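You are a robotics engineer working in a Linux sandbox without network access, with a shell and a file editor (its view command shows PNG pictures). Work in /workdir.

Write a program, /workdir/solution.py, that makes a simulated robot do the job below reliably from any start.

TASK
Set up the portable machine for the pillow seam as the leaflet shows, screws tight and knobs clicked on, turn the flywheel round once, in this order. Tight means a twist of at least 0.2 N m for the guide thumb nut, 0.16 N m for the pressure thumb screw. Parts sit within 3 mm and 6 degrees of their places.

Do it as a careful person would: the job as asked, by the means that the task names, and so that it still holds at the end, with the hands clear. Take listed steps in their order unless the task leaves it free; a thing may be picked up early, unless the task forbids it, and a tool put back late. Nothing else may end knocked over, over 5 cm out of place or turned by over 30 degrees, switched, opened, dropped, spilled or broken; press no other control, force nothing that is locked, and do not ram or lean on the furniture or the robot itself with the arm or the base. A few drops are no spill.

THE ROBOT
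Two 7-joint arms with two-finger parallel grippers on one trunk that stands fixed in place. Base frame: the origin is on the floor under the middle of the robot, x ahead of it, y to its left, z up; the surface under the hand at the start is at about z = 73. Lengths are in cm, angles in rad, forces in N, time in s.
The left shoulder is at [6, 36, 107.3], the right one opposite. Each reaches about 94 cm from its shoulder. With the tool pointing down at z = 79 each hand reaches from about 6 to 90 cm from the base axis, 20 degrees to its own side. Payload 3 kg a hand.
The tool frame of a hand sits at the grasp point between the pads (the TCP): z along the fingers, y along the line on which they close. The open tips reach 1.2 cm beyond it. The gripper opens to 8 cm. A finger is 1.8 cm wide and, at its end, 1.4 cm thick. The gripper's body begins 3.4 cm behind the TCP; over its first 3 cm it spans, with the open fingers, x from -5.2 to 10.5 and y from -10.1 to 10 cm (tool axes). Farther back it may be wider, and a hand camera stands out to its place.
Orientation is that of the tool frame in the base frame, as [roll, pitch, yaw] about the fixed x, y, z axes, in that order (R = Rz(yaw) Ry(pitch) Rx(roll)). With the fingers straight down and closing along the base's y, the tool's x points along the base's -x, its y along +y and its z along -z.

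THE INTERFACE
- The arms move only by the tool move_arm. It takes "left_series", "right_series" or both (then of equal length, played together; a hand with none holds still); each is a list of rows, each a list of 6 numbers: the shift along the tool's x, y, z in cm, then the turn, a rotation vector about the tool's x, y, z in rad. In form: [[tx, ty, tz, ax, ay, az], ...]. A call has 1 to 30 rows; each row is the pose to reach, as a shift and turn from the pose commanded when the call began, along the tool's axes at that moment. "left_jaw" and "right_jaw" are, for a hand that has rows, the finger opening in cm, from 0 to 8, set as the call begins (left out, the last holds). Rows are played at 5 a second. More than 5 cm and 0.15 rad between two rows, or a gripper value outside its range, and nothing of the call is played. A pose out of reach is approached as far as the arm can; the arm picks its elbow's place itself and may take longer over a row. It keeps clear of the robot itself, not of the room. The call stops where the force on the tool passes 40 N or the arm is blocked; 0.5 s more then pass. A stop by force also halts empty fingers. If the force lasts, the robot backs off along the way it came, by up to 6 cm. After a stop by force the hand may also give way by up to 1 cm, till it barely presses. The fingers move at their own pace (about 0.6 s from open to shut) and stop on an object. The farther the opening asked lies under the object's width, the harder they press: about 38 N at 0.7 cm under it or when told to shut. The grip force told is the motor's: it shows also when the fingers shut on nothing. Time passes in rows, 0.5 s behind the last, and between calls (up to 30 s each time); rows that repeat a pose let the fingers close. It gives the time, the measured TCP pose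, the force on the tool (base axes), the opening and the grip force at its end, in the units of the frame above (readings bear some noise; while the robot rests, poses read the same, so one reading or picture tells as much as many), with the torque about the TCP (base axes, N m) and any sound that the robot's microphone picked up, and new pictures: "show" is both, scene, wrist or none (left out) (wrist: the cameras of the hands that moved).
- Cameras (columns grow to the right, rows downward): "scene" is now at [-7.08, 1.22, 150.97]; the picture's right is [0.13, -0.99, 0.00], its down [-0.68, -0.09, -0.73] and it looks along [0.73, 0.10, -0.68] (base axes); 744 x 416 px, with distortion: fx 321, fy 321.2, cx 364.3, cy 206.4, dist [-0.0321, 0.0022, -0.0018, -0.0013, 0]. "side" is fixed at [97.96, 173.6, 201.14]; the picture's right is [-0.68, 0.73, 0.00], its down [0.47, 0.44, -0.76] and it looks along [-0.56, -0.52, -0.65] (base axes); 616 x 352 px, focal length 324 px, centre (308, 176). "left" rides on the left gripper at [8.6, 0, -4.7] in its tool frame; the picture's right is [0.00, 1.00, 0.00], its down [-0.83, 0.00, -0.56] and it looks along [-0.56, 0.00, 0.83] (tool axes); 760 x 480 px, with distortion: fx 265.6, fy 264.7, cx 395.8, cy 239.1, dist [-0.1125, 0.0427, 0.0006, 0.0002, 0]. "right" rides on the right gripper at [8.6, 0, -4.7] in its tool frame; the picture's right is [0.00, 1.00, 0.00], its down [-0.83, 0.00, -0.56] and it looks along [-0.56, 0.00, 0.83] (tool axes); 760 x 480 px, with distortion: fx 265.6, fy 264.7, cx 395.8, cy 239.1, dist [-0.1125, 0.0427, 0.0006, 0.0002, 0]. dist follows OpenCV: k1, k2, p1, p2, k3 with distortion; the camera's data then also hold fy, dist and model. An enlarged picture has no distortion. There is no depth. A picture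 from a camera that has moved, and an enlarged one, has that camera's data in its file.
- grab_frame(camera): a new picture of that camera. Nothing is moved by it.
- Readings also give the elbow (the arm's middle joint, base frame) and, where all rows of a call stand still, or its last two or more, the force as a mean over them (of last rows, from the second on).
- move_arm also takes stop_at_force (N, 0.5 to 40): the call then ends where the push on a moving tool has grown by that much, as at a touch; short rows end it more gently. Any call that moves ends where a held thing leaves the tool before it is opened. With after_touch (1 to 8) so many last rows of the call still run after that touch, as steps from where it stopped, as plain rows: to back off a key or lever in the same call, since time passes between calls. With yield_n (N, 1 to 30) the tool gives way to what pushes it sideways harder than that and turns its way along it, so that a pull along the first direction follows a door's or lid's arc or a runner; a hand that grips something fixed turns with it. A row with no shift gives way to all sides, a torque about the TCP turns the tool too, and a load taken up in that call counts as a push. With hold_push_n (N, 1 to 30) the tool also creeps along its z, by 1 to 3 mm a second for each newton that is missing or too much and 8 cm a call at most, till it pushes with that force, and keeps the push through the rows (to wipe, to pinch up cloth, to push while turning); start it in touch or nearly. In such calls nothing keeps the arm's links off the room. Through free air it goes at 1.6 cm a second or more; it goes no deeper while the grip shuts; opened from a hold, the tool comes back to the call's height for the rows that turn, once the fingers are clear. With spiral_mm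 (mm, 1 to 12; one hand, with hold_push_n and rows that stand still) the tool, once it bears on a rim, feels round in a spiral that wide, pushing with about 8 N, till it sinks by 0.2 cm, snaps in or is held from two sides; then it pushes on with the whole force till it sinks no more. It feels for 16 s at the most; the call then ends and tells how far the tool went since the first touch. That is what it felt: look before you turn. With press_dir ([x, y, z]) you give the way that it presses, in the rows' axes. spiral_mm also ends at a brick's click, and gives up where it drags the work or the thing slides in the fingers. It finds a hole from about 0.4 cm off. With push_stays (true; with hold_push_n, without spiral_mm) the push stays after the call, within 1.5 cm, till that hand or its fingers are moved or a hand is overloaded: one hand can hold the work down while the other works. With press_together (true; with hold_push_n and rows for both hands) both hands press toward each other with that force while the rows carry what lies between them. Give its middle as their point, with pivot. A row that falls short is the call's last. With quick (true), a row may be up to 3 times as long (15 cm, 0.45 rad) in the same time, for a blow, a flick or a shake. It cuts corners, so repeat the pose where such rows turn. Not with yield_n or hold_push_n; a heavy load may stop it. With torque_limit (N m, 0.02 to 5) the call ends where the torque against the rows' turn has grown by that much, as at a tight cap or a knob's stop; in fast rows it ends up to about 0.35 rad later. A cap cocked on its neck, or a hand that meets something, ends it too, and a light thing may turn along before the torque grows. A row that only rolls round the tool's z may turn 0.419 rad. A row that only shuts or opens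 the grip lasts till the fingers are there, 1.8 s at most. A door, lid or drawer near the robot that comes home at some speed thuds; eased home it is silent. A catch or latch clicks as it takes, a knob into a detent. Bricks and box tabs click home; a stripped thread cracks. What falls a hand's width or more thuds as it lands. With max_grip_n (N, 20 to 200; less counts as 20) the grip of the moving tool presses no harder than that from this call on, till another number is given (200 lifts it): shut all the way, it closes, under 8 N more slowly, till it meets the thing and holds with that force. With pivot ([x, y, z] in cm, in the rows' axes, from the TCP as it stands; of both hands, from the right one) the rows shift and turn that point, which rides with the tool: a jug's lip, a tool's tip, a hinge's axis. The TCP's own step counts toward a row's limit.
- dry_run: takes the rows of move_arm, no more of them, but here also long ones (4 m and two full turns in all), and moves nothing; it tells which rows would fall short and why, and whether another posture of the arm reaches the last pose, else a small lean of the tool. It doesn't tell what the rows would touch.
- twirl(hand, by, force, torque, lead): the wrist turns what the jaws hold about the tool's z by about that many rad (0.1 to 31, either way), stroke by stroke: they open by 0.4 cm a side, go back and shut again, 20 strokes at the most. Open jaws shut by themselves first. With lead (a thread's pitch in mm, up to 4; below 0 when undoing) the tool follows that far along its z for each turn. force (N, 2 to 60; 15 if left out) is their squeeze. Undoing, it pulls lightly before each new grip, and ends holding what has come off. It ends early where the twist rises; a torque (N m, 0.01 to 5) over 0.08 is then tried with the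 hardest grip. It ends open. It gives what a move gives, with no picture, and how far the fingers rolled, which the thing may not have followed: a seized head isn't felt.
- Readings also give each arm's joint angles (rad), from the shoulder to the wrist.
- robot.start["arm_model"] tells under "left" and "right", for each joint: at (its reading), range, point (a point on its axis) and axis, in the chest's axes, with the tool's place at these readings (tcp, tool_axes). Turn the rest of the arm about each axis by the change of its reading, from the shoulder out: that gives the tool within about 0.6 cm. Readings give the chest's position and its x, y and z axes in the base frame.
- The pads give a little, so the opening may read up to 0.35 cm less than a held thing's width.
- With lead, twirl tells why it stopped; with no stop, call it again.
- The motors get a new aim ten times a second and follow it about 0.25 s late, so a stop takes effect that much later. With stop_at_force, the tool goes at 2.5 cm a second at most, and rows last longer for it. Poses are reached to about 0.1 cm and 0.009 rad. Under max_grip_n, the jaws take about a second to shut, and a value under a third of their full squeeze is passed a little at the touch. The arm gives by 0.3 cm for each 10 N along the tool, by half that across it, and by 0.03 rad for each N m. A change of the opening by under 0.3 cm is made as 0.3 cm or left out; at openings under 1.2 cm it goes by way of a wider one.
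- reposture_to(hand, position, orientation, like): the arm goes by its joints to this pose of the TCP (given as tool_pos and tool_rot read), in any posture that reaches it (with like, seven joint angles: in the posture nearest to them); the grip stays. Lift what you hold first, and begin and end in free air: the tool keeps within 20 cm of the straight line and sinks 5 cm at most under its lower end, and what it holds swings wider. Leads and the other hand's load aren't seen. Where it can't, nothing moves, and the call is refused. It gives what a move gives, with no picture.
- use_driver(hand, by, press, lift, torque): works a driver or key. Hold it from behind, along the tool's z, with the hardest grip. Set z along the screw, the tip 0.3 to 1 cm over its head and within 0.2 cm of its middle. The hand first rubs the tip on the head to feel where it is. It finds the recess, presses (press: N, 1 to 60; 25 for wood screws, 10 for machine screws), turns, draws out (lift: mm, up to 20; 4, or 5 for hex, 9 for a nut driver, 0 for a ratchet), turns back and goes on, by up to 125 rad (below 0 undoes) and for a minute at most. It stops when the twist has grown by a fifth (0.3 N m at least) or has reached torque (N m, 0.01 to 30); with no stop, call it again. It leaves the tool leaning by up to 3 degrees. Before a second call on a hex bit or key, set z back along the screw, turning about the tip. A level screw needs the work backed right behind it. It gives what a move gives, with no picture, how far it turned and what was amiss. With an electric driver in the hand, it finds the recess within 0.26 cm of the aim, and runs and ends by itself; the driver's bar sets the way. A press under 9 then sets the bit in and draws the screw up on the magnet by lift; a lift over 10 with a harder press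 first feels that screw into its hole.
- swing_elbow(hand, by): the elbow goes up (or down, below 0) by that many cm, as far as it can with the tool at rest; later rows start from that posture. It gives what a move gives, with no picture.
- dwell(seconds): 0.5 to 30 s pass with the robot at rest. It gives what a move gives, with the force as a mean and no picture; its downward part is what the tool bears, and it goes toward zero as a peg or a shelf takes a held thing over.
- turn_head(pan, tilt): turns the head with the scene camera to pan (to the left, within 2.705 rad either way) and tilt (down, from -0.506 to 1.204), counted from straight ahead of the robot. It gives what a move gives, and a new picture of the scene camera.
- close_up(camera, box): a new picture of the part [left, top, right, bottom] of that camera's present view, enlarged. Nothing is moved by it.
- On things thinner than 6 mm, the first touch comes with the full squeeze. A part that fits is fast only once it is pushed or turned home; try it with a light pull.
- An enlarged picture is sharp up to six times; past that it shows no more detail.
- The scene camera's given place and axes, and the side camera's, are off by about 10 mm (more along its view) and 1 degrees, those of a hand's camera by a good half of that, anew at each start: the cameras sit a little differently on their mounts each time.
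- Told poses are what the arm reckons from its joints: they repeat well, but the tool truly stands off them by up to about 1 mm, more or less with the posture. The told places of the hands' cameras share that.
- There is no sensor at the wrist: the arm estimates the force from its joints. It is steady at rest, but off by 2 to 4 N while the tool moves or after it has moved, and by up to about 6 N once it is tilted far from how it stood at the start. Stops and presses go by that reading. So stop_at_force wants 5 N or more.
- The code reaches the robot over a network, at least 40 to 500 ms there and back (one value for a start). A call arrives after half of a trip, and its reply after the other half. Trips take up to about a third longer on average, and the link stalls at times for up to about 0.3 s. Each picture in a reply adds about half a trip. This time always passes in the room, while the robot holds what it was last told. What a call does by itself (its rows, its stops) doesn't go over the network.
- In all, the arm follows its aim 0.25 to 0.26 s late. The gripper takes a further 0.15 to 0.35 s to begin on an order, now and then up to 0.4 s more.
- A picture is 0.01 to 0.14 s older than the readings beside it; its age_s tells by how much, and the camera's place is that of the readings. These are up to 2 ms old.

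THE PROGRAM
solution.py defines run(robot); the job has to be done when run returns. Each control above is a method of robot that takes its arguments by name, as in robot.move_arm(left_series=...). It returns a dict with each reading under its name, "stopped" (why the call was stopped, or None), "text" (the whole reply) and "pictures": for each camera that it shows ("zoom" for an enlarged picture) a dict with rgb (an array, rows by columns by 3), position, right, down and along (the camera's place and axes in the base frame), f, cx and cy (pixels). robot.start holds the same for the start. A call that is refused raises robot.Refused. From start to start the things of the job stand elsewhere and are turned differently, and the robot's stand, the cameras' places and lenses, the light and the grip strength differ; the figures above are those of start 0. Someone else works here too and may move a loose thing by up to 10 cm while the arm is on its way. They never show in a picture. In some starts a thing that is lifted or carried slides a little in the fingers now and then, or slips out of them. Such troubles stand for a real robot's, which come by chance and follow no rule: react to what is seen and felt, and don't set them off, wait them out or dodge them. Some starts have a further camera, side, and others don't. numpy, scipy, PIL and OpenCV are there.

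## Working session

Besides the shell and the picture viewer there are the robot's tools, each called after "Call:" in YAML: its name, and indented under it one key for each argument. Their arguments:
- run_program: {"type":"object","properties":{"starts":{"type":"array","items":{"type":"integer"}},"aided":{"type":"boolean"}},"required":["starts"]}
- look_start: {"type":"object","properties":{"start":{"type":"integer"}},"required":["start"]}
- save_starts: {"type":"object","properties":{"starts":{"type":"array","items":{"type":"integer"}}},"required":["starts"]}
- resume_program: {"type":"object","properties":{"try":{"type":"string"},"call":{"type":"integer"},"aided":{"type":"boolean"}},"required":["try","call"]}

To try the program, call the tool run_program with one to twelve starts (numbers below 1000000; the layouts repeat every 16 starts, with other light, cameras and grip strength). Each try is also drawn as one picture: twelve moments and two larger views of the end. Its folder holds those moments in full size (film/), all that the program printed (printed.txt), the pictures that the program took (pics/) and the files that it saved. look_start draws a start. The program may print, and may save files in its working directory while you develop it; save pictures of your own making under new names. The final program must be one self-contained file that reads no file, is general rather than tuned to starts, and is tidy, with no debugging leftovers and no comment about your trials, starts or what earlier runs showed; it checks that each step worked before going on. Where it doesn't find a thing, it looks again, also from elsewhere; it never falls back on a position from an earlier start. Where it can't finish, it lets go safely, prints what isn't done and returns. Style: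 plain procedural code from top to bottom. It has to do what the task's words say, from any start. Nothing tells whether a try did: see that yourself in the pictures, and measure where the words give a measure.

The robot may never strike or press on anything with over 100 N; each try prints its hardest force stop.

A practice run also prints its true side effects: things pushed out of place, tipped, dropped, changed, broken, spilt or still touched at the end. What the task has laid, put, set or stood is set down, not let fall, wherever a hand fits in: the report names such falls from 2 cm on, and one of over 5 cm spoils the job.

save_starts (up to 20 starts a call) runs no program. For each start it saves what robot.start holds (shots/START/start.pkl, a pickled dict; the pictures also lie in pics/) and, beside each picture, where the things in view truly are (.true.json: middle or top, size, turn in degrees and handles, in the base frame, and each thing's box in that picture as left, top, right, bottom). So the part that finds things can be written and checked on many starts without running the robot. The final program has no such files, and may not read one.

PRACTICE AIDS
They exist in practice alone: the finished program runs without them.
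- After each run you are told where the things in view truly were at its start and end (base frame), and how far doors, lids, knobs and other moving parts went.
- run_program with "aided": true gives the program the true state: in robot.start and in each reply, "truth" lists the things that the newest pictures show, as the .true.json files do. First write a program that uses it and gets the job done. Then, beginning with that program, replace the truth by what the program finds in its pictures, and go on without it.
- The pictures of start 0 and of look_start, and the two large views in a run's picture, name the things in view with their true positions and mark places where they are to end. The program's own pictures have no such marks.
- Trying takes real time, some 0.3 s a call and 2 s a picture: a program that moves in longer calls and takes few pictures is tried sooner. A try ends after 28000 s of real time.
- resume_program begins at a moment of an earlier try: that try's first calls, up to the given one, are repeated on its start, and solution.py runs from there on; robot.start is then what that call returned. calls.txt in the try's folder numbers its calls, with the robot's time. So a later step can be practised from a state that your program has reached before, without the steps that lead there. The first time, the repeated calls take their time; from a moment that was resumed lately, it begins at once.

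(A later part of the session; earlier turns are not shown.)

```bash
cd /workdir; cat src/10_head.py src/20_shapes.py src/22_models.py src/24_steps.py
```

```text
"""Sets up the portable sewing machine for the pillow seam, as the leaflet shows.

Lengths are in cm and angles in degrees unless a name says otherwise. A pose is a 4 x 4 matrix.
"""
from functools import cache
from itertools import combinations, compress, product
from types import SimpleNamespace

import cv2
import numpy as np
from scipy.optimize import least_squares
from scipy.spatial.transform import Rotation

HANDS = ("left", "right")
UP = np.array([0.0, 0.0, 1.0])

# What the program knows at present; run() fills it in.
now = SimpleNamespace()


class Setback(Exception):
    """A step did not go as planned. A second argument, "machine", says that the machine has to be found anew."""


class NoWay(Setback):
    """No way was found to handle a part where it lies."""


# ---------------------------------------------------------------- poses

def frame(position=(0, 0, 0), yaw=0, pitch=0, roll=0):
    pose = np.eye(4)
    pose[:3, :3] = Rotation.from_euler("xyz", [roll, pitch, yaw], degrees=True).as_matrix()
    pose[:3, 3] = position
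    return pose


def pointing_down(position, yaw=0, tilt=0):
    """A tool pose. The camera looks toward yaw, and tilt swings the fingertips that way."""
    return frame(position, yaw, 180 - tilt)


def from_twist(twist):
    pose = np.eye(4)
    pose[:3, :3] = Rotation.from_rotvec(twist[3:]).as_matrix()
    pose[:3, 3] = twist[:3]
    return pose


def to_twist(pose):
    return np.r_[pose[:3, 3], Rotation.from_matrix(pose[:3, :3]).as_rotvec()]


def inverse(pose):
    return np.linalg.inv(pose)


def carry(pose, points):
    return (pose[:3, :3] @ np.reshape(points, (-1, 3)).T + pose[:3, 3:]).T.reshape(np.shape(points))


def shifted(pose, offset):
    pose = pose.copy()
    pose[..., :3, 3] += offset
    return pose


def yaw_of(pose):
    return np.degrees(np.arctan2(pose[1, 0], pose[0, 0]))


def angles_of(pose):
    """Roll, pitch and yaw in rad."""
    yaw = yaw_of(pose)
    rest = frame(yaw=-yaw) @ pose
    return np.array([np.arctan2(-rest[1, 2], rest[1, 1]), np.arctan2(-rest[2, 0], rest[0, 0]), np.radians(yaw)])


def length(vectors):
    return np.sqrt(np.einsum("...i,...i", vectors, vectors))


def unit(vectors):
    return vectors / (length(vectors)[..., None] + 1e-12)


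def between(first, last, step, turn_rad):
    """Evenly spaced poses after first, up to last."""
    twist = to_twist(inverse(first) @ last)
    count = int(np.ceil(max(length(twist[:3]) / step, length(twist[3:]) / turn_rad, 1)))
    return [first @ from_twist(twist * (i + 1) / count) for i in range(count)]


# ---------------------------------------------------------------- shapes

def block(x, y, z, colour=None, bevel=0.0):
    """A box over the given spans, its edges rounded by bevel. Without a colour it is a hollow."""
    low, high = np.transpose([x, y, z])
    return SimpleNamespace(pose=frame((low + high) / 2), half=(high - low) / 2, round=False,
                           colour=colour, bevel=bevel)


def drum(radius, z, colour=None, at=(0, 0), bevel=0.0):
    """An upright cylinder, its top chamfered by bevel. Without a colour it is a hollow."""
    return SimpleNamespace(pose=frame((*at, (z[0] + z[1]) / 2)), half=np.array([radius, radius, (z[1] - z[0]) / 2]),
                           round=True, colour=colour, bevel=bevel)


def placed(shapes, pose):
    return [SimpleNamespace(**{**vars(shape), "pose": pose @ shape.pose}) for shape in shapes]


def spread(span, spacing, least=1, most=999):
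    """Evenly spaced fractions between -1 and 1 for a line of this span."""
    count = int(np.clip(np.ceil(span / spacing), least, most))
    return (np.arange(count) + 0.5) * 2 / count - 1


def edges_of(shapes, spacing=0.15):
    """Rows of point, direction, radius and softness.

    With a radius, the edge is the outline of a rod round that point. A soft edge shows only against free air.
    """
    rows = []
    for shape in shapes:
        half, bevel, local = shape.half, shape.bevel, []
        if shape.round:
            rims = (half[0], -half[2]), (half[0] - bevel, half[2]), (half[0], half[2] - bevel)
            for radius, z in rims[:2 + int(bevel > 0.12)]:
                local += [(radius * np.cos(a), radius * np.sin(a), z, -np.sin(a), np.cos(a), 0, 0)
                          for a in np.pi * spread(6 * radius, spacing, 16, 60)]
            if shape.colour and half[2] > 0.15:
                local += [(0, 0, t * (half[2] - bevel / 2) - bevel / 2, 0, 0, 1, side * half[0])
                          for t in spread(2 * half[2], spacing, 8, 30) for side in (-1, 1)]
        else:
            for axis, a, b in product(range(3 if shape.colour else 2), (-1, 1), (-1, 1)):
                local += [(*np.roll([t, a, b], axis) * (half - bevel), *np.eye(3)[axis], radius)
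                          for t in spread(2 * half[axis], spacing / 2, 1, 40) for radius in dict.fromkeys([bevel, -bevel])]
        local = np.array(local, float)
        rows.append(np.c_[carry(shape.pose, local[:, :3]), local[:, 3:6] @ shape.pose[:3, :3].T, local[:, 6],
                          np.full(len(local), bevel > 0 and not shape.round)])
    return np.vstack(rows)


def skin_of(shape, spacing):
    """Points all over a shape's surface."""
    axes = [np.linspace(-1, 1, int(np.ceil(2 * half / spacing)) + 1) for half in shape.half]
    points = np.stack(np.meshgrid(*axes), -1).reshape(-1, 3)
    points = points[abs(points).max(1) > 0.999]
    if shape.round:
        points[:, :2] = unit(points[:, :2]) * abs(points[:, :2]).max(1, keepdims=True)
    return carry(shape.pose, points * shape.half)


def distance_to(shape, points):
    """Distance of points from a shape; below zero inside it."""
    local = carry(inverse(shape.pose), points)
    beyond = abs(local) - shape.half
    if shape.round:
        beyond = np.stack([length(local[..., :2]) - shape.half[0], beyond[..., 2]], -1)
    return length(np.maximum(beyond, 0)) + np.minimum(beyond.max(-1), 0)


def ray_span(shape, points, eye, grown):
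    """How far from each point its ray to the eye enters and leaves the shape."""
    back = inverse(shape.pose)
    start, half = carry(back, points), np.maximum(shape.half + grown, 1e-3)
    way = unit(carry(back, eye) - start) + 1e-9
    centre, width = -start / way, half / abs(way)
    enter, leave = (centre - width).max(1), np.minimum((centre + width).min(1), length(eye - points))
    if shape.round:
        a, b = np.sum(way[:, :2] ** 2, 1), np.sum(way[:, :2] * start[:, :2], 1)
        root = np.sqrt(np.maximum(b * b - a * (np.sum(start[:, :2] ** 2, 1) - half[0] ** 2), 0))
        enter, leave = np.maximum(enter, (-b - root) / a), np.minimum(leave, (-b + root) / a)
    return enter, leave


def in_sight(view, points, shapes):
    """Which points show in the view, hidden neither by the shapes nor by the hand."""
    pixels, eye = project(view, points), camera_of(view)[:3, 3]
    seen = np.all((pixels > 4) & (pixels < np.array(view.image.shape[1::-1]) - 5), 1)
    if not seen.any():
        return seen
    points, start, clear = points[seen], np.zeros(seen.sum()), np.ones(seen.sum(), bool)
    shapes = shapes + placed(hand_shapes(view.opening)[:7] + view.load, view.tool)
    aside = length(np.cross([shape.pose[:3, 3] - eye for shape in shapes], unit(points.mean(0) - eye)))
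    near = aside - length([shape.half for shape in shapes]) < length(points - points.mean(0)).max()
    for shape in sorted(compress(shapes, near), key=lambda shape: bool(shape.colour)):
        if shape.colour:
            enter, leave = ray_span(shape, points, eye, -0.02 - 0.3 * shape.bevel * (not shape.round))
            clear &= leave <= np.maximum(enter, start)
        else:
            enter, leave = ray_span(shape, points, eye, 0.02)
            start = np.where((enter < start + 0.01) & (leave > np.maximum(enter, start)), leave, start)
    seen[seen] = clear
    return seen


@cache
def hand_shapes(opening):
    """The gripper in the tool frame: six pieces of the fingers, the body, and what stands out from it."""
    gap = opening / 2
    finger = [block((-0.9, 0.9), (gap, gap + 1.45), (-0.6, 1.2), "black"),
              block((-1.0, 1.0), (gap + 0.1, gap + 2.1), (-1.6, -0.6), "white"),
              block((-1.05, 1.05), (gap + 0.6, gap + 2.7), (-3.4, -1.6), "white")]
    return finger + placed(finger, frame(yaw=180)) + [
        block((-2.1, 2.1), (-10.4, 10.4), (-11, -3.4), "white"),
        block((-5.25, 3.2), (-2.2, 2.2), (-11, -4.6), "black"),
        block((3.2, 10.6), (-1.6, 1.6), (-9.5, -5.0), "black"),
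        block((-2.5, 2.5), (-9, 9), (-14.5, -11), "white"),
        drum(4.5, (-17, -11), "white")]


def knob_shapes(colour):
    return [drum(1.6, (0.12, 1.6), colour, bevel=0.22), drum(1.51, (0, 0.12), colour),
            drum(1.09, (1.6, 1.6)), drum(0.93, (1.6, 1.6)), drum(0.38, (0, 0.9))]


def tray_shapes(x, y):
    rims = [block((-x, x), (y - 0.5, y), (0, 1.3), "beige"), block((x - 0.5, x), (-y, y), (0, 1.3), "beige")]
    return [block((0.5 - x, x - 0.5), (0.5 - y, y - 0.5), (0, TRAY_FLOOR), "beige"), *rims, *placed(rims, frame(yaw=180))]


# The machine's frame has x toward the flywheel and y away from its front; every origin is the middle of the foot.
WELL, STUD, WHEEL = (-9.35, -3.26), (-3.28, -4.84), (19.25, 1.9, 16.8)
PRESSURE, TENSION, WIDTH, STUB, WINDER = [(x, 1.9) for x in (-9.9, -4.1, 1.9, 8.3, 14.7)]
TRAYS, TRAY_FLOOR, LEAFLET_LEAN, PIN_LEAN, WALL = ("wide tray", "narrow tray"), 0.7, 30, 99, -80.5
SHAPES = {
    "machine": [
        drum(1.74, (4.0, 4.55), None, WELL),
        block((-11.95, -6.75), (-5.15, -1.37), (4.55, 5.3)),
        block((-17.8, 17.8), (-6.95, 6.95), (0, 1.47), "teal"),
        block((-13.33, 17.78), (-6.94, 6.94), (1.47, 5.3), "slate"),
        block((-11.3, 16.75), (-1.19, 4.94), (15.4, 20.5), "white", 0.3),
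        block((-12.37, -6.67), (-1.19, 4.94), (11.4, 19.5), "white", 0.3),
        block((10.93, 17.8), (-1.19, 4.94), (4.0, 19.5), "white", 0.3),
        *placed([drum(1.25, (-2.8, 2.8), "white")], frame((-11.12, 1.9, 19.25), roll=90)),
        *placed([drum(1.25, (-2.8, 2.8), "white")], frame((16.55, 1.9, 19.25), roll=90)),
        *placed([drum(3.14, (-1.3, 1.15), "teal", bevel=0.46)], frame(WHEEL, pitch=90)),
        *placed([drum(1.9, (1.2, 2.05), "teal", bevel=0.24)], frame((14.55, 0, 12.6), roll=90)),
        block((-10.06, -8.65), (0.43, 3.53), (6.9, 7.0), "steel"),
        drum(0.25, (7.0, 11.3), "steel", (-9.38, 2.85)),
        drum(0.25, (5.3, 5.77), "steel", (-7.44, -0.05), 0.1),
        drum(0.25, (5.3, 5.77), "steel", (-11.24, -6.24), 0.1),
        drum(0.25, (5.3, 6.1), "steel", (-5.27, -4.84), 0.1),
        drum(0.29, (5.3, 7.9), "steel", STUD, 0.1),
        drum(0.34, (1.47, 3.15), "steel", (-15.6, -4.0), 0.1),
        drum(0.34, (1.47, 3.15), "steel", (-15.6, 4.0), 0.1),
        drum(0.39, (20.5, 21.65), "steel", PRESSURE, 0.1),
        *[drum(0.34, (20.5, 21.35), "steel", at, 0.12) for at in (TENSION, WIDTH, STUB)],
        drum(0.26, (20.8, 22.4), "steel", WINDER, 0.09),
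        drum(0.84, (20.5, 20.8), "steel", WINDER),
        drum(0.43, (20.5, 21.8), "slate", (16.38, 2.87), 0.03)],
    "mat": [block((-21.0, 21.0), (-26.0, 26.0), (0, 0), "mat")],
    "wall": [block((-120, 90), (-150, WALL), (0, 150), "white")],    # in the mat's frame
    "basket": [block((-10.7, 10.7), (-9.8, 9.8), (0, 5.9), "brown")],
    "leaflet": placed([block((0, 0.2), (-24, 24), (0, 38.0), "white")], frame(pitch=LEAFLET_LEAN)),
    "wide tray": tray_shapes(15.3, 9.85),
    "narrow tray": tray_shapes(15.3, 8.25),
    "case": [drum(1.7, (0, 1.35), "black"), drum(1.1, (0.2, 1.1)), drum(1.25, (1.1, 1.35))],
    "bobbin": [drum(1.02, (1.05, 1.15), "white"), drum(0.96, (0.08, 1.05), "orange"), drum(1.02, (0, 0.08), "white"),
               drum(0.31, (0, 1.15))],
    "plate": [block((-2.8, 2.8), (-5.3, 5.3), (0, 0.5), "steel"), block((-1.7, 1.7), (-3.4, 0.0), (0, 0.5)),
              drum(0.32, (0, 0.5), None, (1.9, 1.5)), drum(0.32, (0, 0.5), None, (-1.9, -4.7))],
    "cover": [block((-1.95, 1.95), (-1.95, 1.95), (0.5, 0.68), "sky"), block((-1.6, 1.6), (-1.6, 1.6), (0, 0.5), "sky"),
              block((-1.07, 1.07), (-0.28, 0.28), (0.68, 1.58), "sky")],
    "guide": [block((-1.28, 3.17), (-3.57, -0.85), (0, 1.0), "olive"),
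              block((-1.28, -0.37), (-0.85, 3.57), (0, 1.0), "olive"),
              block((-3.17, -1.28), (1.65, 3.57), (0.55, 1.22), "olive"),
              drum(0.33, (0, 1.0), None, (-0.42, -2.2)), drum(0.37, (0, 1.0), None, (1.58, -2.2))],
    "nut": [drum(1.28, (0.3, 1.4), "steel", bevel=0.04), drum(0.75, (0, 0.3), "steel"), drum(0.33, (0, 1.4)), drum(0.75, (0, 0))],
    "extension": [block((-2.13, 2.13), (-6.97, 6.97), (0, 3.78), "slate"),
                  drum(0.42, (0, 1.7), None, (0, -4.0)), drum(0.42, (0, 1.7), None, (0, 4.0))],
    "width knob": knob_shapes("red"),
    "tension knob": knob_shapes("teal"),
    "screw": [drum(1.31, (0.15, 1.7), "steel", bevel=0.22), drum(1.18, (0, 0.15), "steel"), drum(0.43, (0, 1.3))],
    "spare bobbin": [drum(1.02, (1.08, 1.15), "blue"), drum(0.42, (0.07, 1.08), "blue"), drum(1.02, (0, 0.07), "blue"),
                     drum(0.31, (0, 1.15))],
    "pin": [drum(1.17, (0, 1.15), "white", bevel=0.14), drum(0.3, (1.15, 6.95), "white", bevel=0.12), drum(0.39, (0, 0.9))],
    "felt": [drum(1.59, (0, 0.38), "green"), drum(0.37, (0, 0.38))],
    "spool": [drum(1.3, (4.14, 4.38), "cream"), drum(1.22, (0.25, 4.14), "orange"), drum(1.3, (0, 0.25), "cream"),
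              drum(0.36, (0, 4.38))],
    "cap": [drum(1.46, (0, 1.3), "yellow", bevel=0.15), drum(0.36, (0, 1.0))],
}

# Log ratios of red and blue to green and log brightness, against the table's wood; then how much each may vary.
COLOURS = {
    "mat": (-0.47, 0.10, -0.62, 0.14, 0.07, 0.45), "beige": (-0.05, 0.06, -0.12, 0.03, 0.04, 0.45),
    "green": (-0.55, -0.14, -0.55, 0.2, 0.12, 0.55), "cream": (-0.10, 0.13, 0.3, 0.04, 0.05, 0.4),
    "orange": (0.55, -0.38, -0.7, 0.3, 0.25, 0.7), "blue": (-0.45, 0.58, -0.25, 0.25, 0.19, 0.7),
    "teal": (-0.42, 0.28, -0.5, 0.17, 0.09, 0.7), "red": (0.68, 0.16, -0.57, 0.35, 0.14, 0.7),
    "yellow": (0.05, -0.7, -0.15, 0.13, 0.38, 0.6), "black": (-0.12, 0.24, -1.05, 0.08, 0.1, 0.65),
    "slate": (-0.155, 0.29, -0.35, 0.06, 0.07, 0.7), "white": (-0.12, 0.21, 0.25, 0.06, 0.09, 0.65),
    "steel": (-0.12, 0.22, 0.0, 0.07, 0.11, 0.85), "sky": (-0.23, 0.30, 0.22, 0.08, 0.08, 0.45),
    "olive": (-0.103, 0.09, -0.35, 0.03, 0.07, 0.8), "brown": (0.09, -0.14, -0.55, 0.07, 0.1, 0.5),
    "fabric": (0.25, 0.15, -0.3, 0.3, 0.2, 0.7),
}


def step(seat, width, tips, tilts=(0,), at=(0, 0), rise=1.2, away=(0, 0, 0), sinks=0.0, short=0.22, feel=True,
         push=0, runs=0.0, peek=0.0, facing=90, other=None):
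    """How a part is held and fitted.

    seat: its foot on the machine. width: across the grip. tips: heights of the fingertips over its foot, the best
    first. tilts: leans of the hand that fit in at the seat. at: the spot between the fingers. rise: the height over
    the seat at which it clears what it goes on. away: whence it is brought there. sinks: how far it slides home by
    itself once the fingers have met the machine. short: how much higher it may stop and yet have found its seat.
    feel: whether it may be rubbed about to find it. push: the force that clicks it home. runs: how far it runs down
    its thread. peek: how far the hand draws back to see past it. facing: the hand's yaw on it. other: width, at,
    facing and tip of a further grip.
    """
    overview = 7 if any(away) else 3.5      # from this much higher the seat is looked at
    return SimpleNamespace(**locals())


FRONT = (0, -5, 1)
STEPS = {
    "case": step((*WELL, 3.95), 3.4, (0.8,), (34,), rise=1.7, away=FRONT, sinks=0.55, short=0.5, feel=False),
    "bobbin": step((*WELL, 4.1), 2.04, (0.6,), (34,), rise=1.55, away=FRONT, sinks=0.6, short=0.3),
    "plate": step((-9.34, -1.55, 5.3), 5.6, (0.08,), (34, 31), (0, -1.9), 0.78, (-1.2, -6, 0), 0.1),
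    "cover": step((*WELL, 5.3), 2.14, (0.98,), (34,), rise=0.85, away=FRONT),
    "guide": step((-4.85, -2.64, 5.3), 4.45, (0.15,), (22, 30), (0.92, -2.2), 2.95, FRONT, 0.55,
                  other=(2.72, (1.0, -2.2), 0, 0.15)),
    "nut": step((*STUD, 6.8), 2.56, (0.3,), (28,), rise=1.45, away=FRONT, short=0.5, runs=0.5),
    "extension": step((-15.6, 0, 1.5), 4.26, (3.1,), (20, 28), (0, -2.0), 4.2, (-2, -4, 0), 1.2),
    "width knob": step((*WIDTH, 20.5), 3.16, (0.25,), (0, 15), short=0.55, push=28),
    "tension knob": step((*TENSION, 20.5), 3.16, (0.25,), (0, 15), short=0.55, push=28),
    "screw": step((*PRESSURE, 21.33), 2.56, (0.35,), rise=0.8, short=0.14, runs=0.78),
    "spare bobbin": step((*WINDER, 20.8), 2.04, (0.1,), (0, 15), rise=2.0),
    "pin": step((*STUB, 20.5), 0.6, (2.9,), (0, 15, 25), short=0.68, push=28, other=(2.36, (0, 0), 90, 0.15)),
    "felt": step((*STUB, 21.65), 3.18, (-0.4, 0.08), (-35, -40), rise=6.2, short=4.5, feel=False, peek=3.3),
    "spool": step((*STUB, 22.03), 2.6, (2.9,), (0, 15), rise=5.8, short=1.0),
    "cap": step((*STUB, 26.55), 2.92, (0.2,), (0, 15), rise=1.3, short=0.4, feel=False, push=28),
}
ON_PIN = ("felt", "spool", "cap")
STANDS = [(x, -4.8, 5.3) for x in (4, 7, 1.5)]    # places on the bed where the pin is stood up; the hand's camera hangs in front
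SEARCH_ORDER = ("extension", "spool", "cap", "width knob", "tension knob", "felt", "spare bobbin", "case", "cover", "plate",
                "guide", "bobbin", "pin", "nut", "screw")    # the plainest to see first
REVERSIBLE = ("bobbin", "spare bobbin", "felt", "spool")    # either end may be up
HANDLE = step(None, 6.18, (17.1,), (0, 12, -12), (4.5, 1.9), facing=0)    # the machine is carried by its arm
# Where a part is tried on its seat, one after the other: toward the hand's camera, and sideways.
TRIALS = (0, 0), (-0.18, 0), (0.15, 0), (-0.05, 0.13), (-0.05, -0.13), (-0.35, 0)
NUT_THREAD = 6 * 360    # how far the nut turns on its way down
TIGHT = {"nut": 0.2, "screw": 0.16}    # N m
HARDEST = 200   # no limit to the grip
GIVE = (0.015, 0.015, 0.028)    # how far the arm gives for each newton
SLACK = 0.7     # the fingers open at least this much wider than a part
STROKE = 93     # the flywheel is turned by this much with one grip
PARKED = {"left": (32, 64), "right": (36, -34)}    # where a hand waits while the other works
TRAVEL = 34     # the hands cross the table at this height
```

```bash
cd /workdir; cat src/30_camera.py src/32_fit.py; sed -n 1,150p src/34_find.py
```

```text
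# ---------------------------------------------------------------- cameras

def make_view(picture, hand, opening):
    """A picture without distortion, with the told pose of its camera."""
    lens = np.array([[picture["f"], 0, picture["cx"]],
                     [0, picture.get("fy", picture["f"]), picture["cy"]], [0, 0, 1]])
    image = picture["rgb"]
    if "dist" in picture:
        image = cv2.undistort(image, lens, np.array(picture["dist"]))
    told = frame(picture["position"])
    told[:3, :3] = Rotation.from_matrix(np.c_[picture["right"], picture["down"], picture["along"]]).as_matrix()
    return SimpleNamespace(image=image, lens=lens, told=told, hand=hand, opening=opening, load=[])


def camera_of(view):
    return view.told @ now.mount_error[view.hand]


def project(view, points):
    seen = carry(view.lens @ inverse(camera_of(view))[:3], points)
    return seen[..., :2] / np.maximum(seen[..., 2:], 1e-3)


def sample(image, pixels):
    """Image values at an array of pixel places; zero outside the image."""
    flat = np.clip(pixels, -9, 9999).reshape(-1, 2).astype(np.float32)
    table = np.resize(flat, (len(flat) // 1000 + 1, 1000, 2))
    values = cv2.remap(image, table, None, cv2.INTER_LINEAR).reshape((-1,) + image.shape[2:])
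    return values[:len(flat)].reshape(pixels.shape[:-1] + image.shape[2:])


def matched_rays(stations):
    """Pairs of rays to the same spot. A station is a list of views from one place."""
    sift, features, pairs = cv2.SIFT_create(1200, contrastThreshold=0.02), [], []
    for views in stations:
        rays, looks = [], []
        for view in views:
            spots, look = sift.detectAndCompute(cv2.cvtColor(view.image, cv2.COLOR_RGB2GRAY), None)
            if spots:
                pixels = np.array([(spot.pt[0] - 0.25, spot.pt[1] - 0.25, 1) for spot in spots])
                rays.append(unit(pixels @ np.linalg.inv(view.lens).T))
                looks.append(look)
        features.append((views[0].told, np.vstack(rays), np.vstack(looks)))
    for (told_a, rays_a, looks_a), (told_b, rays_b, looks_b) in combinations(features, 2):
        found = [best for best, second in cv2.BFMatcher().knnMatch(looks_a, looks_b, k=2)
                 if best.distance < 0.75 * second.distance]
        a, b = rays_a[[m.queryIdx for m in found]], rays_b[[m.trainIdx for m in found]]
        moving = length(a - b) > 0.01
        pairs.append((told_a, told_b, a[moving], b[moving]))
    return pairs


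def meet_rays(pairs, mount_error):
    """By what angle each pair of rays misses each other, and where they come closest."""
    misses, spots = [], []
    for told_a, told_b, a, b in pairs:
        first, second = told_a @ mount_error, told_b @ mount_error
        a, b, base = a @ first[:3, :3].T, b @ second[:3, :3].T, second[:3, 3] - first[:3, 3]
        across = np.cross(a, b)
        far_a, far_b = (np.sum(np.cross(base, ray) * across, 1) / length(across) ** 2 for ray in (b, a))
        sound = (np.minimum(far_a, far_b) > 8) & (np.maximum(far_a, far_b) < 90) & (length(across) > 0.15)
        misses.append(np.where(sound, unit(across) @ base / np.hypot(far_a, far_b), 1))
        spots.append(first[:3, 3] + a * far_a[:, None])
    return np.concatenate(misses), np.vstack(spots)


def pad_ray(views, ray):
    """The ray to the middle of the dark patch that all the views show near this ray."""
    darkness = 255 - np.max([view.image for view in views], (0, 3))
    for half in (0.25, 0.2, 0.2):
        rays = ray / ray[2] + grid((-half, half), (-half, half), 0.002) @ np.eye(2, 3)
        shades = sample(darkness, (rays @ views[0].lens.T)[..., :2])
        dark = cv2.morphologyEx(np.uint8(shades > np.percentile(shades, (40, 97)).mean()), cv2.MORPH_OPEN, np.ones((15, 15)))
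        patches = cv2.connectedComponents(dark)[1]
        ray = rays[patches == np.bincount(patches[patches > 0]).argmax()].mean(0)
    return ray


def calibrate(hand, stations):
    """Finds how the camera sits on its mount, and returns the spots that it saw in the room.

    Rays to the same spot have to meet, and the black finger pads have to show about where they belong.
    What is left of their offset goes into the tool frame.
    """
    whole, mount = [views[0] for views in stations], now.first[hand].mount
    pads = np.array([(-0.09, side * (whole[0].opening / 2 + 0.58), 0.27) for side in (-1, 1)])
    pairs, rays = matched_rays([views[1:] for views in stations]), [pad_ray(whole, ray) for ray in carry(inverse(mount), pads)]

    def pads_offset(twist):
        camera = mount @ from_twist(twist)
        a, b = rays @ camera[:3, :3].T
        far = np.linalg.lstsq(np.c_[-a, b], pads[1] - pads[0], rcond=None)[0]
        return camera[:3, 3] + far @ [a, b] / 2 - pads.mean(0)

    def errors(twist, tolerance):
        return np.r_[np.tanh(meet_rays(pairs, from_twist(twist))[0] / tolerance), 40 * pads_offset(twist)]

    best = np.zeros(6)
    for tolerance in (0.02, 0.006, 0.002, 0.001):
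        best = least_squares(errors, best, args=(tolerance,), x_scale=[1, 1, 1, 0.03, 0.03, 0.03], max_nfev=40).x
    now.mount_error[hand], now.tool_error[hand] = from_twist(best), frame(pads_offset(best))
    log("centre", hand, "%.2f" % pads_offset(best)[1], pads_offset(best))  # DEBUG
    note_readings(now.readings)
    misses, spots = meet_rays(pairs, from_twist(best))
    return spots[abs(misses) < 0.0015]


# ---------------------------------------------------------------- fitting shapes to pictures

def outline(view, edges, pose):
    """Points of the edges as this view sees them, with their directions."""
    points, along, radius = carry(pose, edges[:, :3]), edges[:, 3:6] @ pose[:3, :3].T, edges[:, 6:7]
    aside = np.cross(along, camera_of(view)[:3, 3] - points)
    near = np.minimum(abs(radius) / (length(aside)[:, None] + 1e-9), 1)
    aside = unit(aside)
    return points + radius * np.sqrt(1 - near ** 2) * aside + abs(radius) * near * np.cross(aside, along), along


def edge_offsets(view, points, along, reach):
    """For each point: the way across its edge, how far that way the picture's edge lies, and how clear it is."""
    across = unit(np.cross(along, points - camera_of(view)[:3, 3]))
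    pixel = np.median(length(points - camera_of(view)[:3, 3])) / view.lens[0, 0]
    reach = max(reach, 2.5 * pixel)
    steps = np.arange(-np.ceil(reach / pixel) - 3, np.ceil(reach / pixel) + 3.1, 0.5) * pixel
    strip = (points[:, None, None] + across[:, None, None] * steps[:, None, None]
             + along[:, None, None] * pixel * np.arange(-3, 3.1, 1.5)[:, None])
    profile = sample(view.image, project(view, strip)).astype(np.float32).mean(2)
    slope = length(cv2.GaussianBlur(profile[:, 4:] - profile[:, :-4], (7, 1), 1.3))
    before, peak, after, steps = slope[:, :-2], slope[:, 1:-1], slope[:, 2:], steps[3:-3]
    clearness = peak ** 2 / (peak ** 2 + 9 ** 2) * ((peak >= before) & (peak > after))
    best = np.arange(len(points)), np.argmax(clearness * peak ** 0.25 * np.exp(-(steps / reach) ** 2), 1)
    finer = (before[best] - after[best]) / np.minimum(before[best] - 2 * peak[best] + after[best], -1e-6)
    return across, steps[best[1]] + np.clip(finer, -1, 1) * pixel / 4, clearness[best], pixel


def fit(shapes, pose, views, doubt, axes=None, reaches=(0.4, 0.2, 0.1, 0.06), others=(), within=None):
    """Moves the shapes till their edges lie on those in the views.

    doubt says how far pose may be off (three shifts, three turns) in the frame axes. within keeps to the edges
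    that near to its origin. Returns the pose and the share of the edges in sight that were found.
    """
    edges, axes = edges_of(shapes), pose if axes is None else axes
    if within:
        edges = edges[length(carry(pose, edges[:, :3]) - axes[:3, 3]) < within]
    stiffness, twist, share = 1 / np.r_[doubt[:3], np.radians(doubt[3:])] ** 2, np.zeros(6), 0
    for reach in reaches:
        seen = None
        for _ in range(3):
            trial = axes @ from_twist(twist) @ inverse(axes) @ pose
            outlines = [outline(view, edges, trial) for view in views]
            seen = seen or [in_sight(view, points + edges[:, 7:] * unit(points - camera_of(view)[:3, 3]),
                                     placed(shapes, trial) + list(others))
                            for view, (points, _) in zip(views, outlines)]
            rows = []
            for view, (points, along), keep in zip(views, outlines, seen):
                if keep.any():
                    across, offset, clearness, pixel = edge_offsets(view, points[keep], along[keep], reach)
                    across, lever = across @ axes[:3, :3], carry(inverse(axes), points[keep]) - twist[:3]
                    broadside = length(np.cross(along[keep], unit(points[keep] - camera_of(view)[:3, 3])))
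                    rows.append(np.c_[across, np.cross(lever, across), offset, clearness, broadside, np.full(keep.sum(), pixel)])
            if not rows:
                return pose, 0
            rows = np.vstack(rows)
            effect, (offset, clearness, broadside, pixel), change = rows[:, :6], rows[:, 6:].T, np.zeros(6)
            for slack in reach * np.array([1, 0.5, 0.3, 0.25]):
                weight = clearness * broadside ** 2 / (slack ** 2 + (offset - effect @ change) ** 2) / 8
                change = np.linalg.solve(effect.T @ (effect * weight[:, None]) + np.diag(stiffness),
                                         effect.T @ (weight * offset) - stiffness * twist)
            twist += change
            share = np.sum(clearness * (abs(offset) < np.maximum(reach / 2, 1.5 * pixel))) / max(len(rows), 30)
    return axes @ from_twist(twist) @ inverse(axes) @ pose, share


# ---------------------------------------------------------------- finding things

BENCH = (25, 115), (-70, 95)     # the spans of x and y that are searched
FLAT = (0.6, 0.6, 0.2, 0.01, 0.01, 10)     # the doubt about a part whose lean is known


def solids(name):
    return [shape for shape in SHAPES[name] if shape.colour]


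def is_round(name):
    return all(shape.round for shape in SHAPES[name])


@cache
def skin(name, spacing=0.4):
    return np.vstack([skin_of(shape, spacing) for shape in solids(name)])


def middle(name):
    return (skin(name).min(0) + skin(name).max(0)) / 2


def known_shapes(*but):
    return [shape for name, pose in now.poses.items() if name not in but + ("mat",)
            for shape in placed(SHAPES[name], pose)]


def tones(view, points):
    red, green, blue = np.log(sample(view.image, project(view, points)).T.astype(np.float32) + 12)
    tone = np.stack([red - green, blue - green, (red + green + blue) / 3], -1) - now.wood[view.hand]
    glare = np.minimum(green, blue + 0.1) > np.log(255)
    return np.where(glare[:, None], COLOURS["white"][:3], tone)


def likeness(tone, colours):
    return np.max([np.exp(-length((tone - COLOURS[c][:3]) / COLOURS[c][3:]) ** 3 / 2) for c in colours], 0)


def balance_colours(hand, views):
    """Takes the warmest of the common colours on the table for its wood."""
    table = np.array(list(product(range(45, 100), range(-50, 65), [now.table])))
    tone = np.vstack([tones(view, table[in_sight(view, table, [])]) for view in views])
    warmth = tone[:, 0] - tone[:, 1]
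    now.wood[hand] = now.wood[hand] + np.median(tone[warmth > np.percentile(warmth, 90) - 0.15], 0)


def colour_map(colours, height, views, places, hiders):
    """How well the views agree that each place, at this height, has one of the colours."""
    points = np.c_[places.reshape(-1, 2), np.broadcast_to(now.table + height, places.shape[:2]).ravel()]
    votes, voters = np.zeros(len(points)), np.full(len(points), 0.2)
    for view in views:
        seen = in_sight(view, points, hiders)
        weight = unit(camera_of(view)[:3, 3] - points[seen])[:, 2] ** 2
        votes[seen] += weight * likeness(tones(view, points[seen]), colours)
        voters[seen] += weight
    return (votes / voters).reshape(places.shape[:2]).astype(np.float32)


def likely_poses(footprint, turns, votes, places, count):
    """The best places and turns for a footprint (points in the plane) on a colour map, each with its score."""
    pitch = places[1, 0, 0] - places[0, 0, 0]
    size = int((length(footprint).max() + 1.5) / pitch)
    found = []
    for yaw in turns:
        cells = np.round(carry(frame(yaw=yaw), np.pad(footprint, ((0, 0), (0, 1)))) / pitch).astype(int) + size
        inner = np.zeros((2 * size + 1, 2 * size + 1), np.float32)
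        inner[cells[:, 0], cells[:, 1]] = 1
        inner = cv2.morphologyEx(inner, cv2.MORPH_CLOSE, np.ones((3, 3)))
        border = cv2.dilate(inner, np.ones((7, 7))) - inner
        score = cv2.filter2D(votes, -1, inner / inner.sum() - 0.8 * border / border.sum(), borderType=cv2.BORDER_CONSTANT)
        peaks = np.argwhere((score == cv2.dilate(score, np.ones((7, 7)))) & (score > 0.1))
        found += [(score[i, j], yaw, places[i, j]) for i, j in peaks]
    best = []
    for score, yaw, place in sorted(found, key=lambda entry: -entry[0]):
        if len(best) < count and all(length(place - p) > 1.5 or 25 < abs(yaw - y) < 335 for _, y, p in best):
            best.append((score, yaw, place))
    return [(score, frame((*place, now.table), yaw)) for score, yaw, place in best]


def grid(x, y, pitch):
    return np.stack(np.meshgrid(np.arange(*x, pitch), np.arange(*y, pitch), indexing="ij"), -1)


def find_large(name, views):
    """Finds the mat, a tray, the basket or the machine by the colour of its top, then by its edges."""
    colours, top, height, turns = {
        "mat": (["mat"], 0, 0, range(-20, 21, 2)),
        "machine": (["slate"], 3, 4, range(0, 360, 3)),
        "wide tray": (["beige", "slate", "steel", "olive", "sky", "black"], 0, 1, range(-30, 31, 2)),
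        "narrow tray": (["beige"], 0, 1, range(-30, 31, 2)),
        "basket": (["brown", "fabric"], 0, 5.5, range(-45, 45, 3))}[name]
    places, others = grid(*BENCH, 0.5), known_shapes(name)
    votes = colour_map(colours, height, views, places, others) * (edge_room(places) > 0 if "mat" in now.poses else 1)
    poses = [pose for _, pose in likely_poses(skin_of(SHAPES[name][top], 0.3)[:, :2], turns, votes, places, 4)]
    fits = [fit(SHAPES[name], pose, views, (2, 2, 0.05, 0.01, 0.01, 4), None, (1.5, 0.8, 0.4), others)
            for pose in (*poses, now.poses.get(name)) if pose is not None]
    return max(fits, key=lambda entry: entry[1], default=(None, 0))


def find_leaflet(spots):
    """The leaning plane that holds the most spots which belong to nothing known."""
    spots = spots[(spots[:, 2] > now.table + 3) & (np.min([distance_to(s, spots) for s in known_shapes()], 0) > 2)]
    planes = []
    for yaw in range(-60, 61):
        stand = frame(now.table * UP, yaw)
        local = carry(inverse(stand), spots)
        foot = local[:, 0] - local[:, 2] * np.tan(np.radians(LEAFLET_LEAN))
        counts, borders = np.histogram(foot, np.arange(0, 150, 0.7))
        on = abs(foot - borders[counts.argmax()] - 0.35) < 0.7
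        planes.append((on.sum(), stand @ frame((foot[on].mean(), np.percentile(local[on, 1], [7, 93]).mean(), 0))))
    return max(planes, key=lambda entry: entry[0])[1]


def floor_under(places, on_top=False):
    """The height of the table, of a tray's floor or of the machine's bed at each place; with on_top, also of its arm."""
    floor = np.full(places.shape[:-1], now.table)
    for name, number in (*product(TRAYS, [0]), *product(["machine"], range(2, 4 + on_top))):
        if name in now.poses:
            shape = placed(SHAPES[name], now.poses[name])[number]
            inside = distance_to(shape, np.insert(places[..., :2], 2, shape.pose[2, 3], -1)) < 0
            floor = np.where(inside, shape.pose[2, 3] + shape.half[2], floor)
    return floor


def kept_on_floor(name, pose):
    """The pose of a part that rests on a floor, brought near to that floor's known height."""
    points = carry(pose, skin(name))
    gap = points[:, 2].min() - floor_under(points.mean(0))
    return shifted(pose, (np.clip(gap, -0.1, 0.2) - gap) * UP) if -0.55 < gap < 0.45 else pose


def fit_part(name, pose, views, doubt=(0.6, 0.6, 0.3, 8, 8, 10), reaches=(0.5, 0.3, 0.15, 0.08), axes=None):
    """Fits a part to the views. Returns its pose and how well edges and colours agree; on its seat that counts for more."""
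    others = known_shapes(name)
    axes = frame(carry(pose, middle(name))) if axes is None else axes
    pose, share = fit(SHAPES[name], pose, views, doubt, axes, reaches, others)
    points, colours = carry(pose, skin(name)), {shape.colour for shape in solids(name)}
    inward = 0.9 * points + 0.1 * points.mean(0)
    seen = [(view, in_sight(view, points, others + placed(SHAPES[name], pose))) for view in views]
    likes = [likeness(tones(view, inward[keep]), colours) for view, keep in seen if keep.any()]
    return pose, share * min(1, 0.2 + 2 * np.concatenate(likes + [[0]]).mean()) * (1.2 if is_seated(name, pose) else 1)


def agreement(name, pose, views):
    """The share of a thing's edges that the views show where the pose puts them."""
    return fit(SHAPES[name], pose, views, (0.03, 0.03, 0.03, 0.1, 0.1, 0.1), None, (0.15, 0.08), known_shapes(name))[1]


def levelled(name, pose):
```

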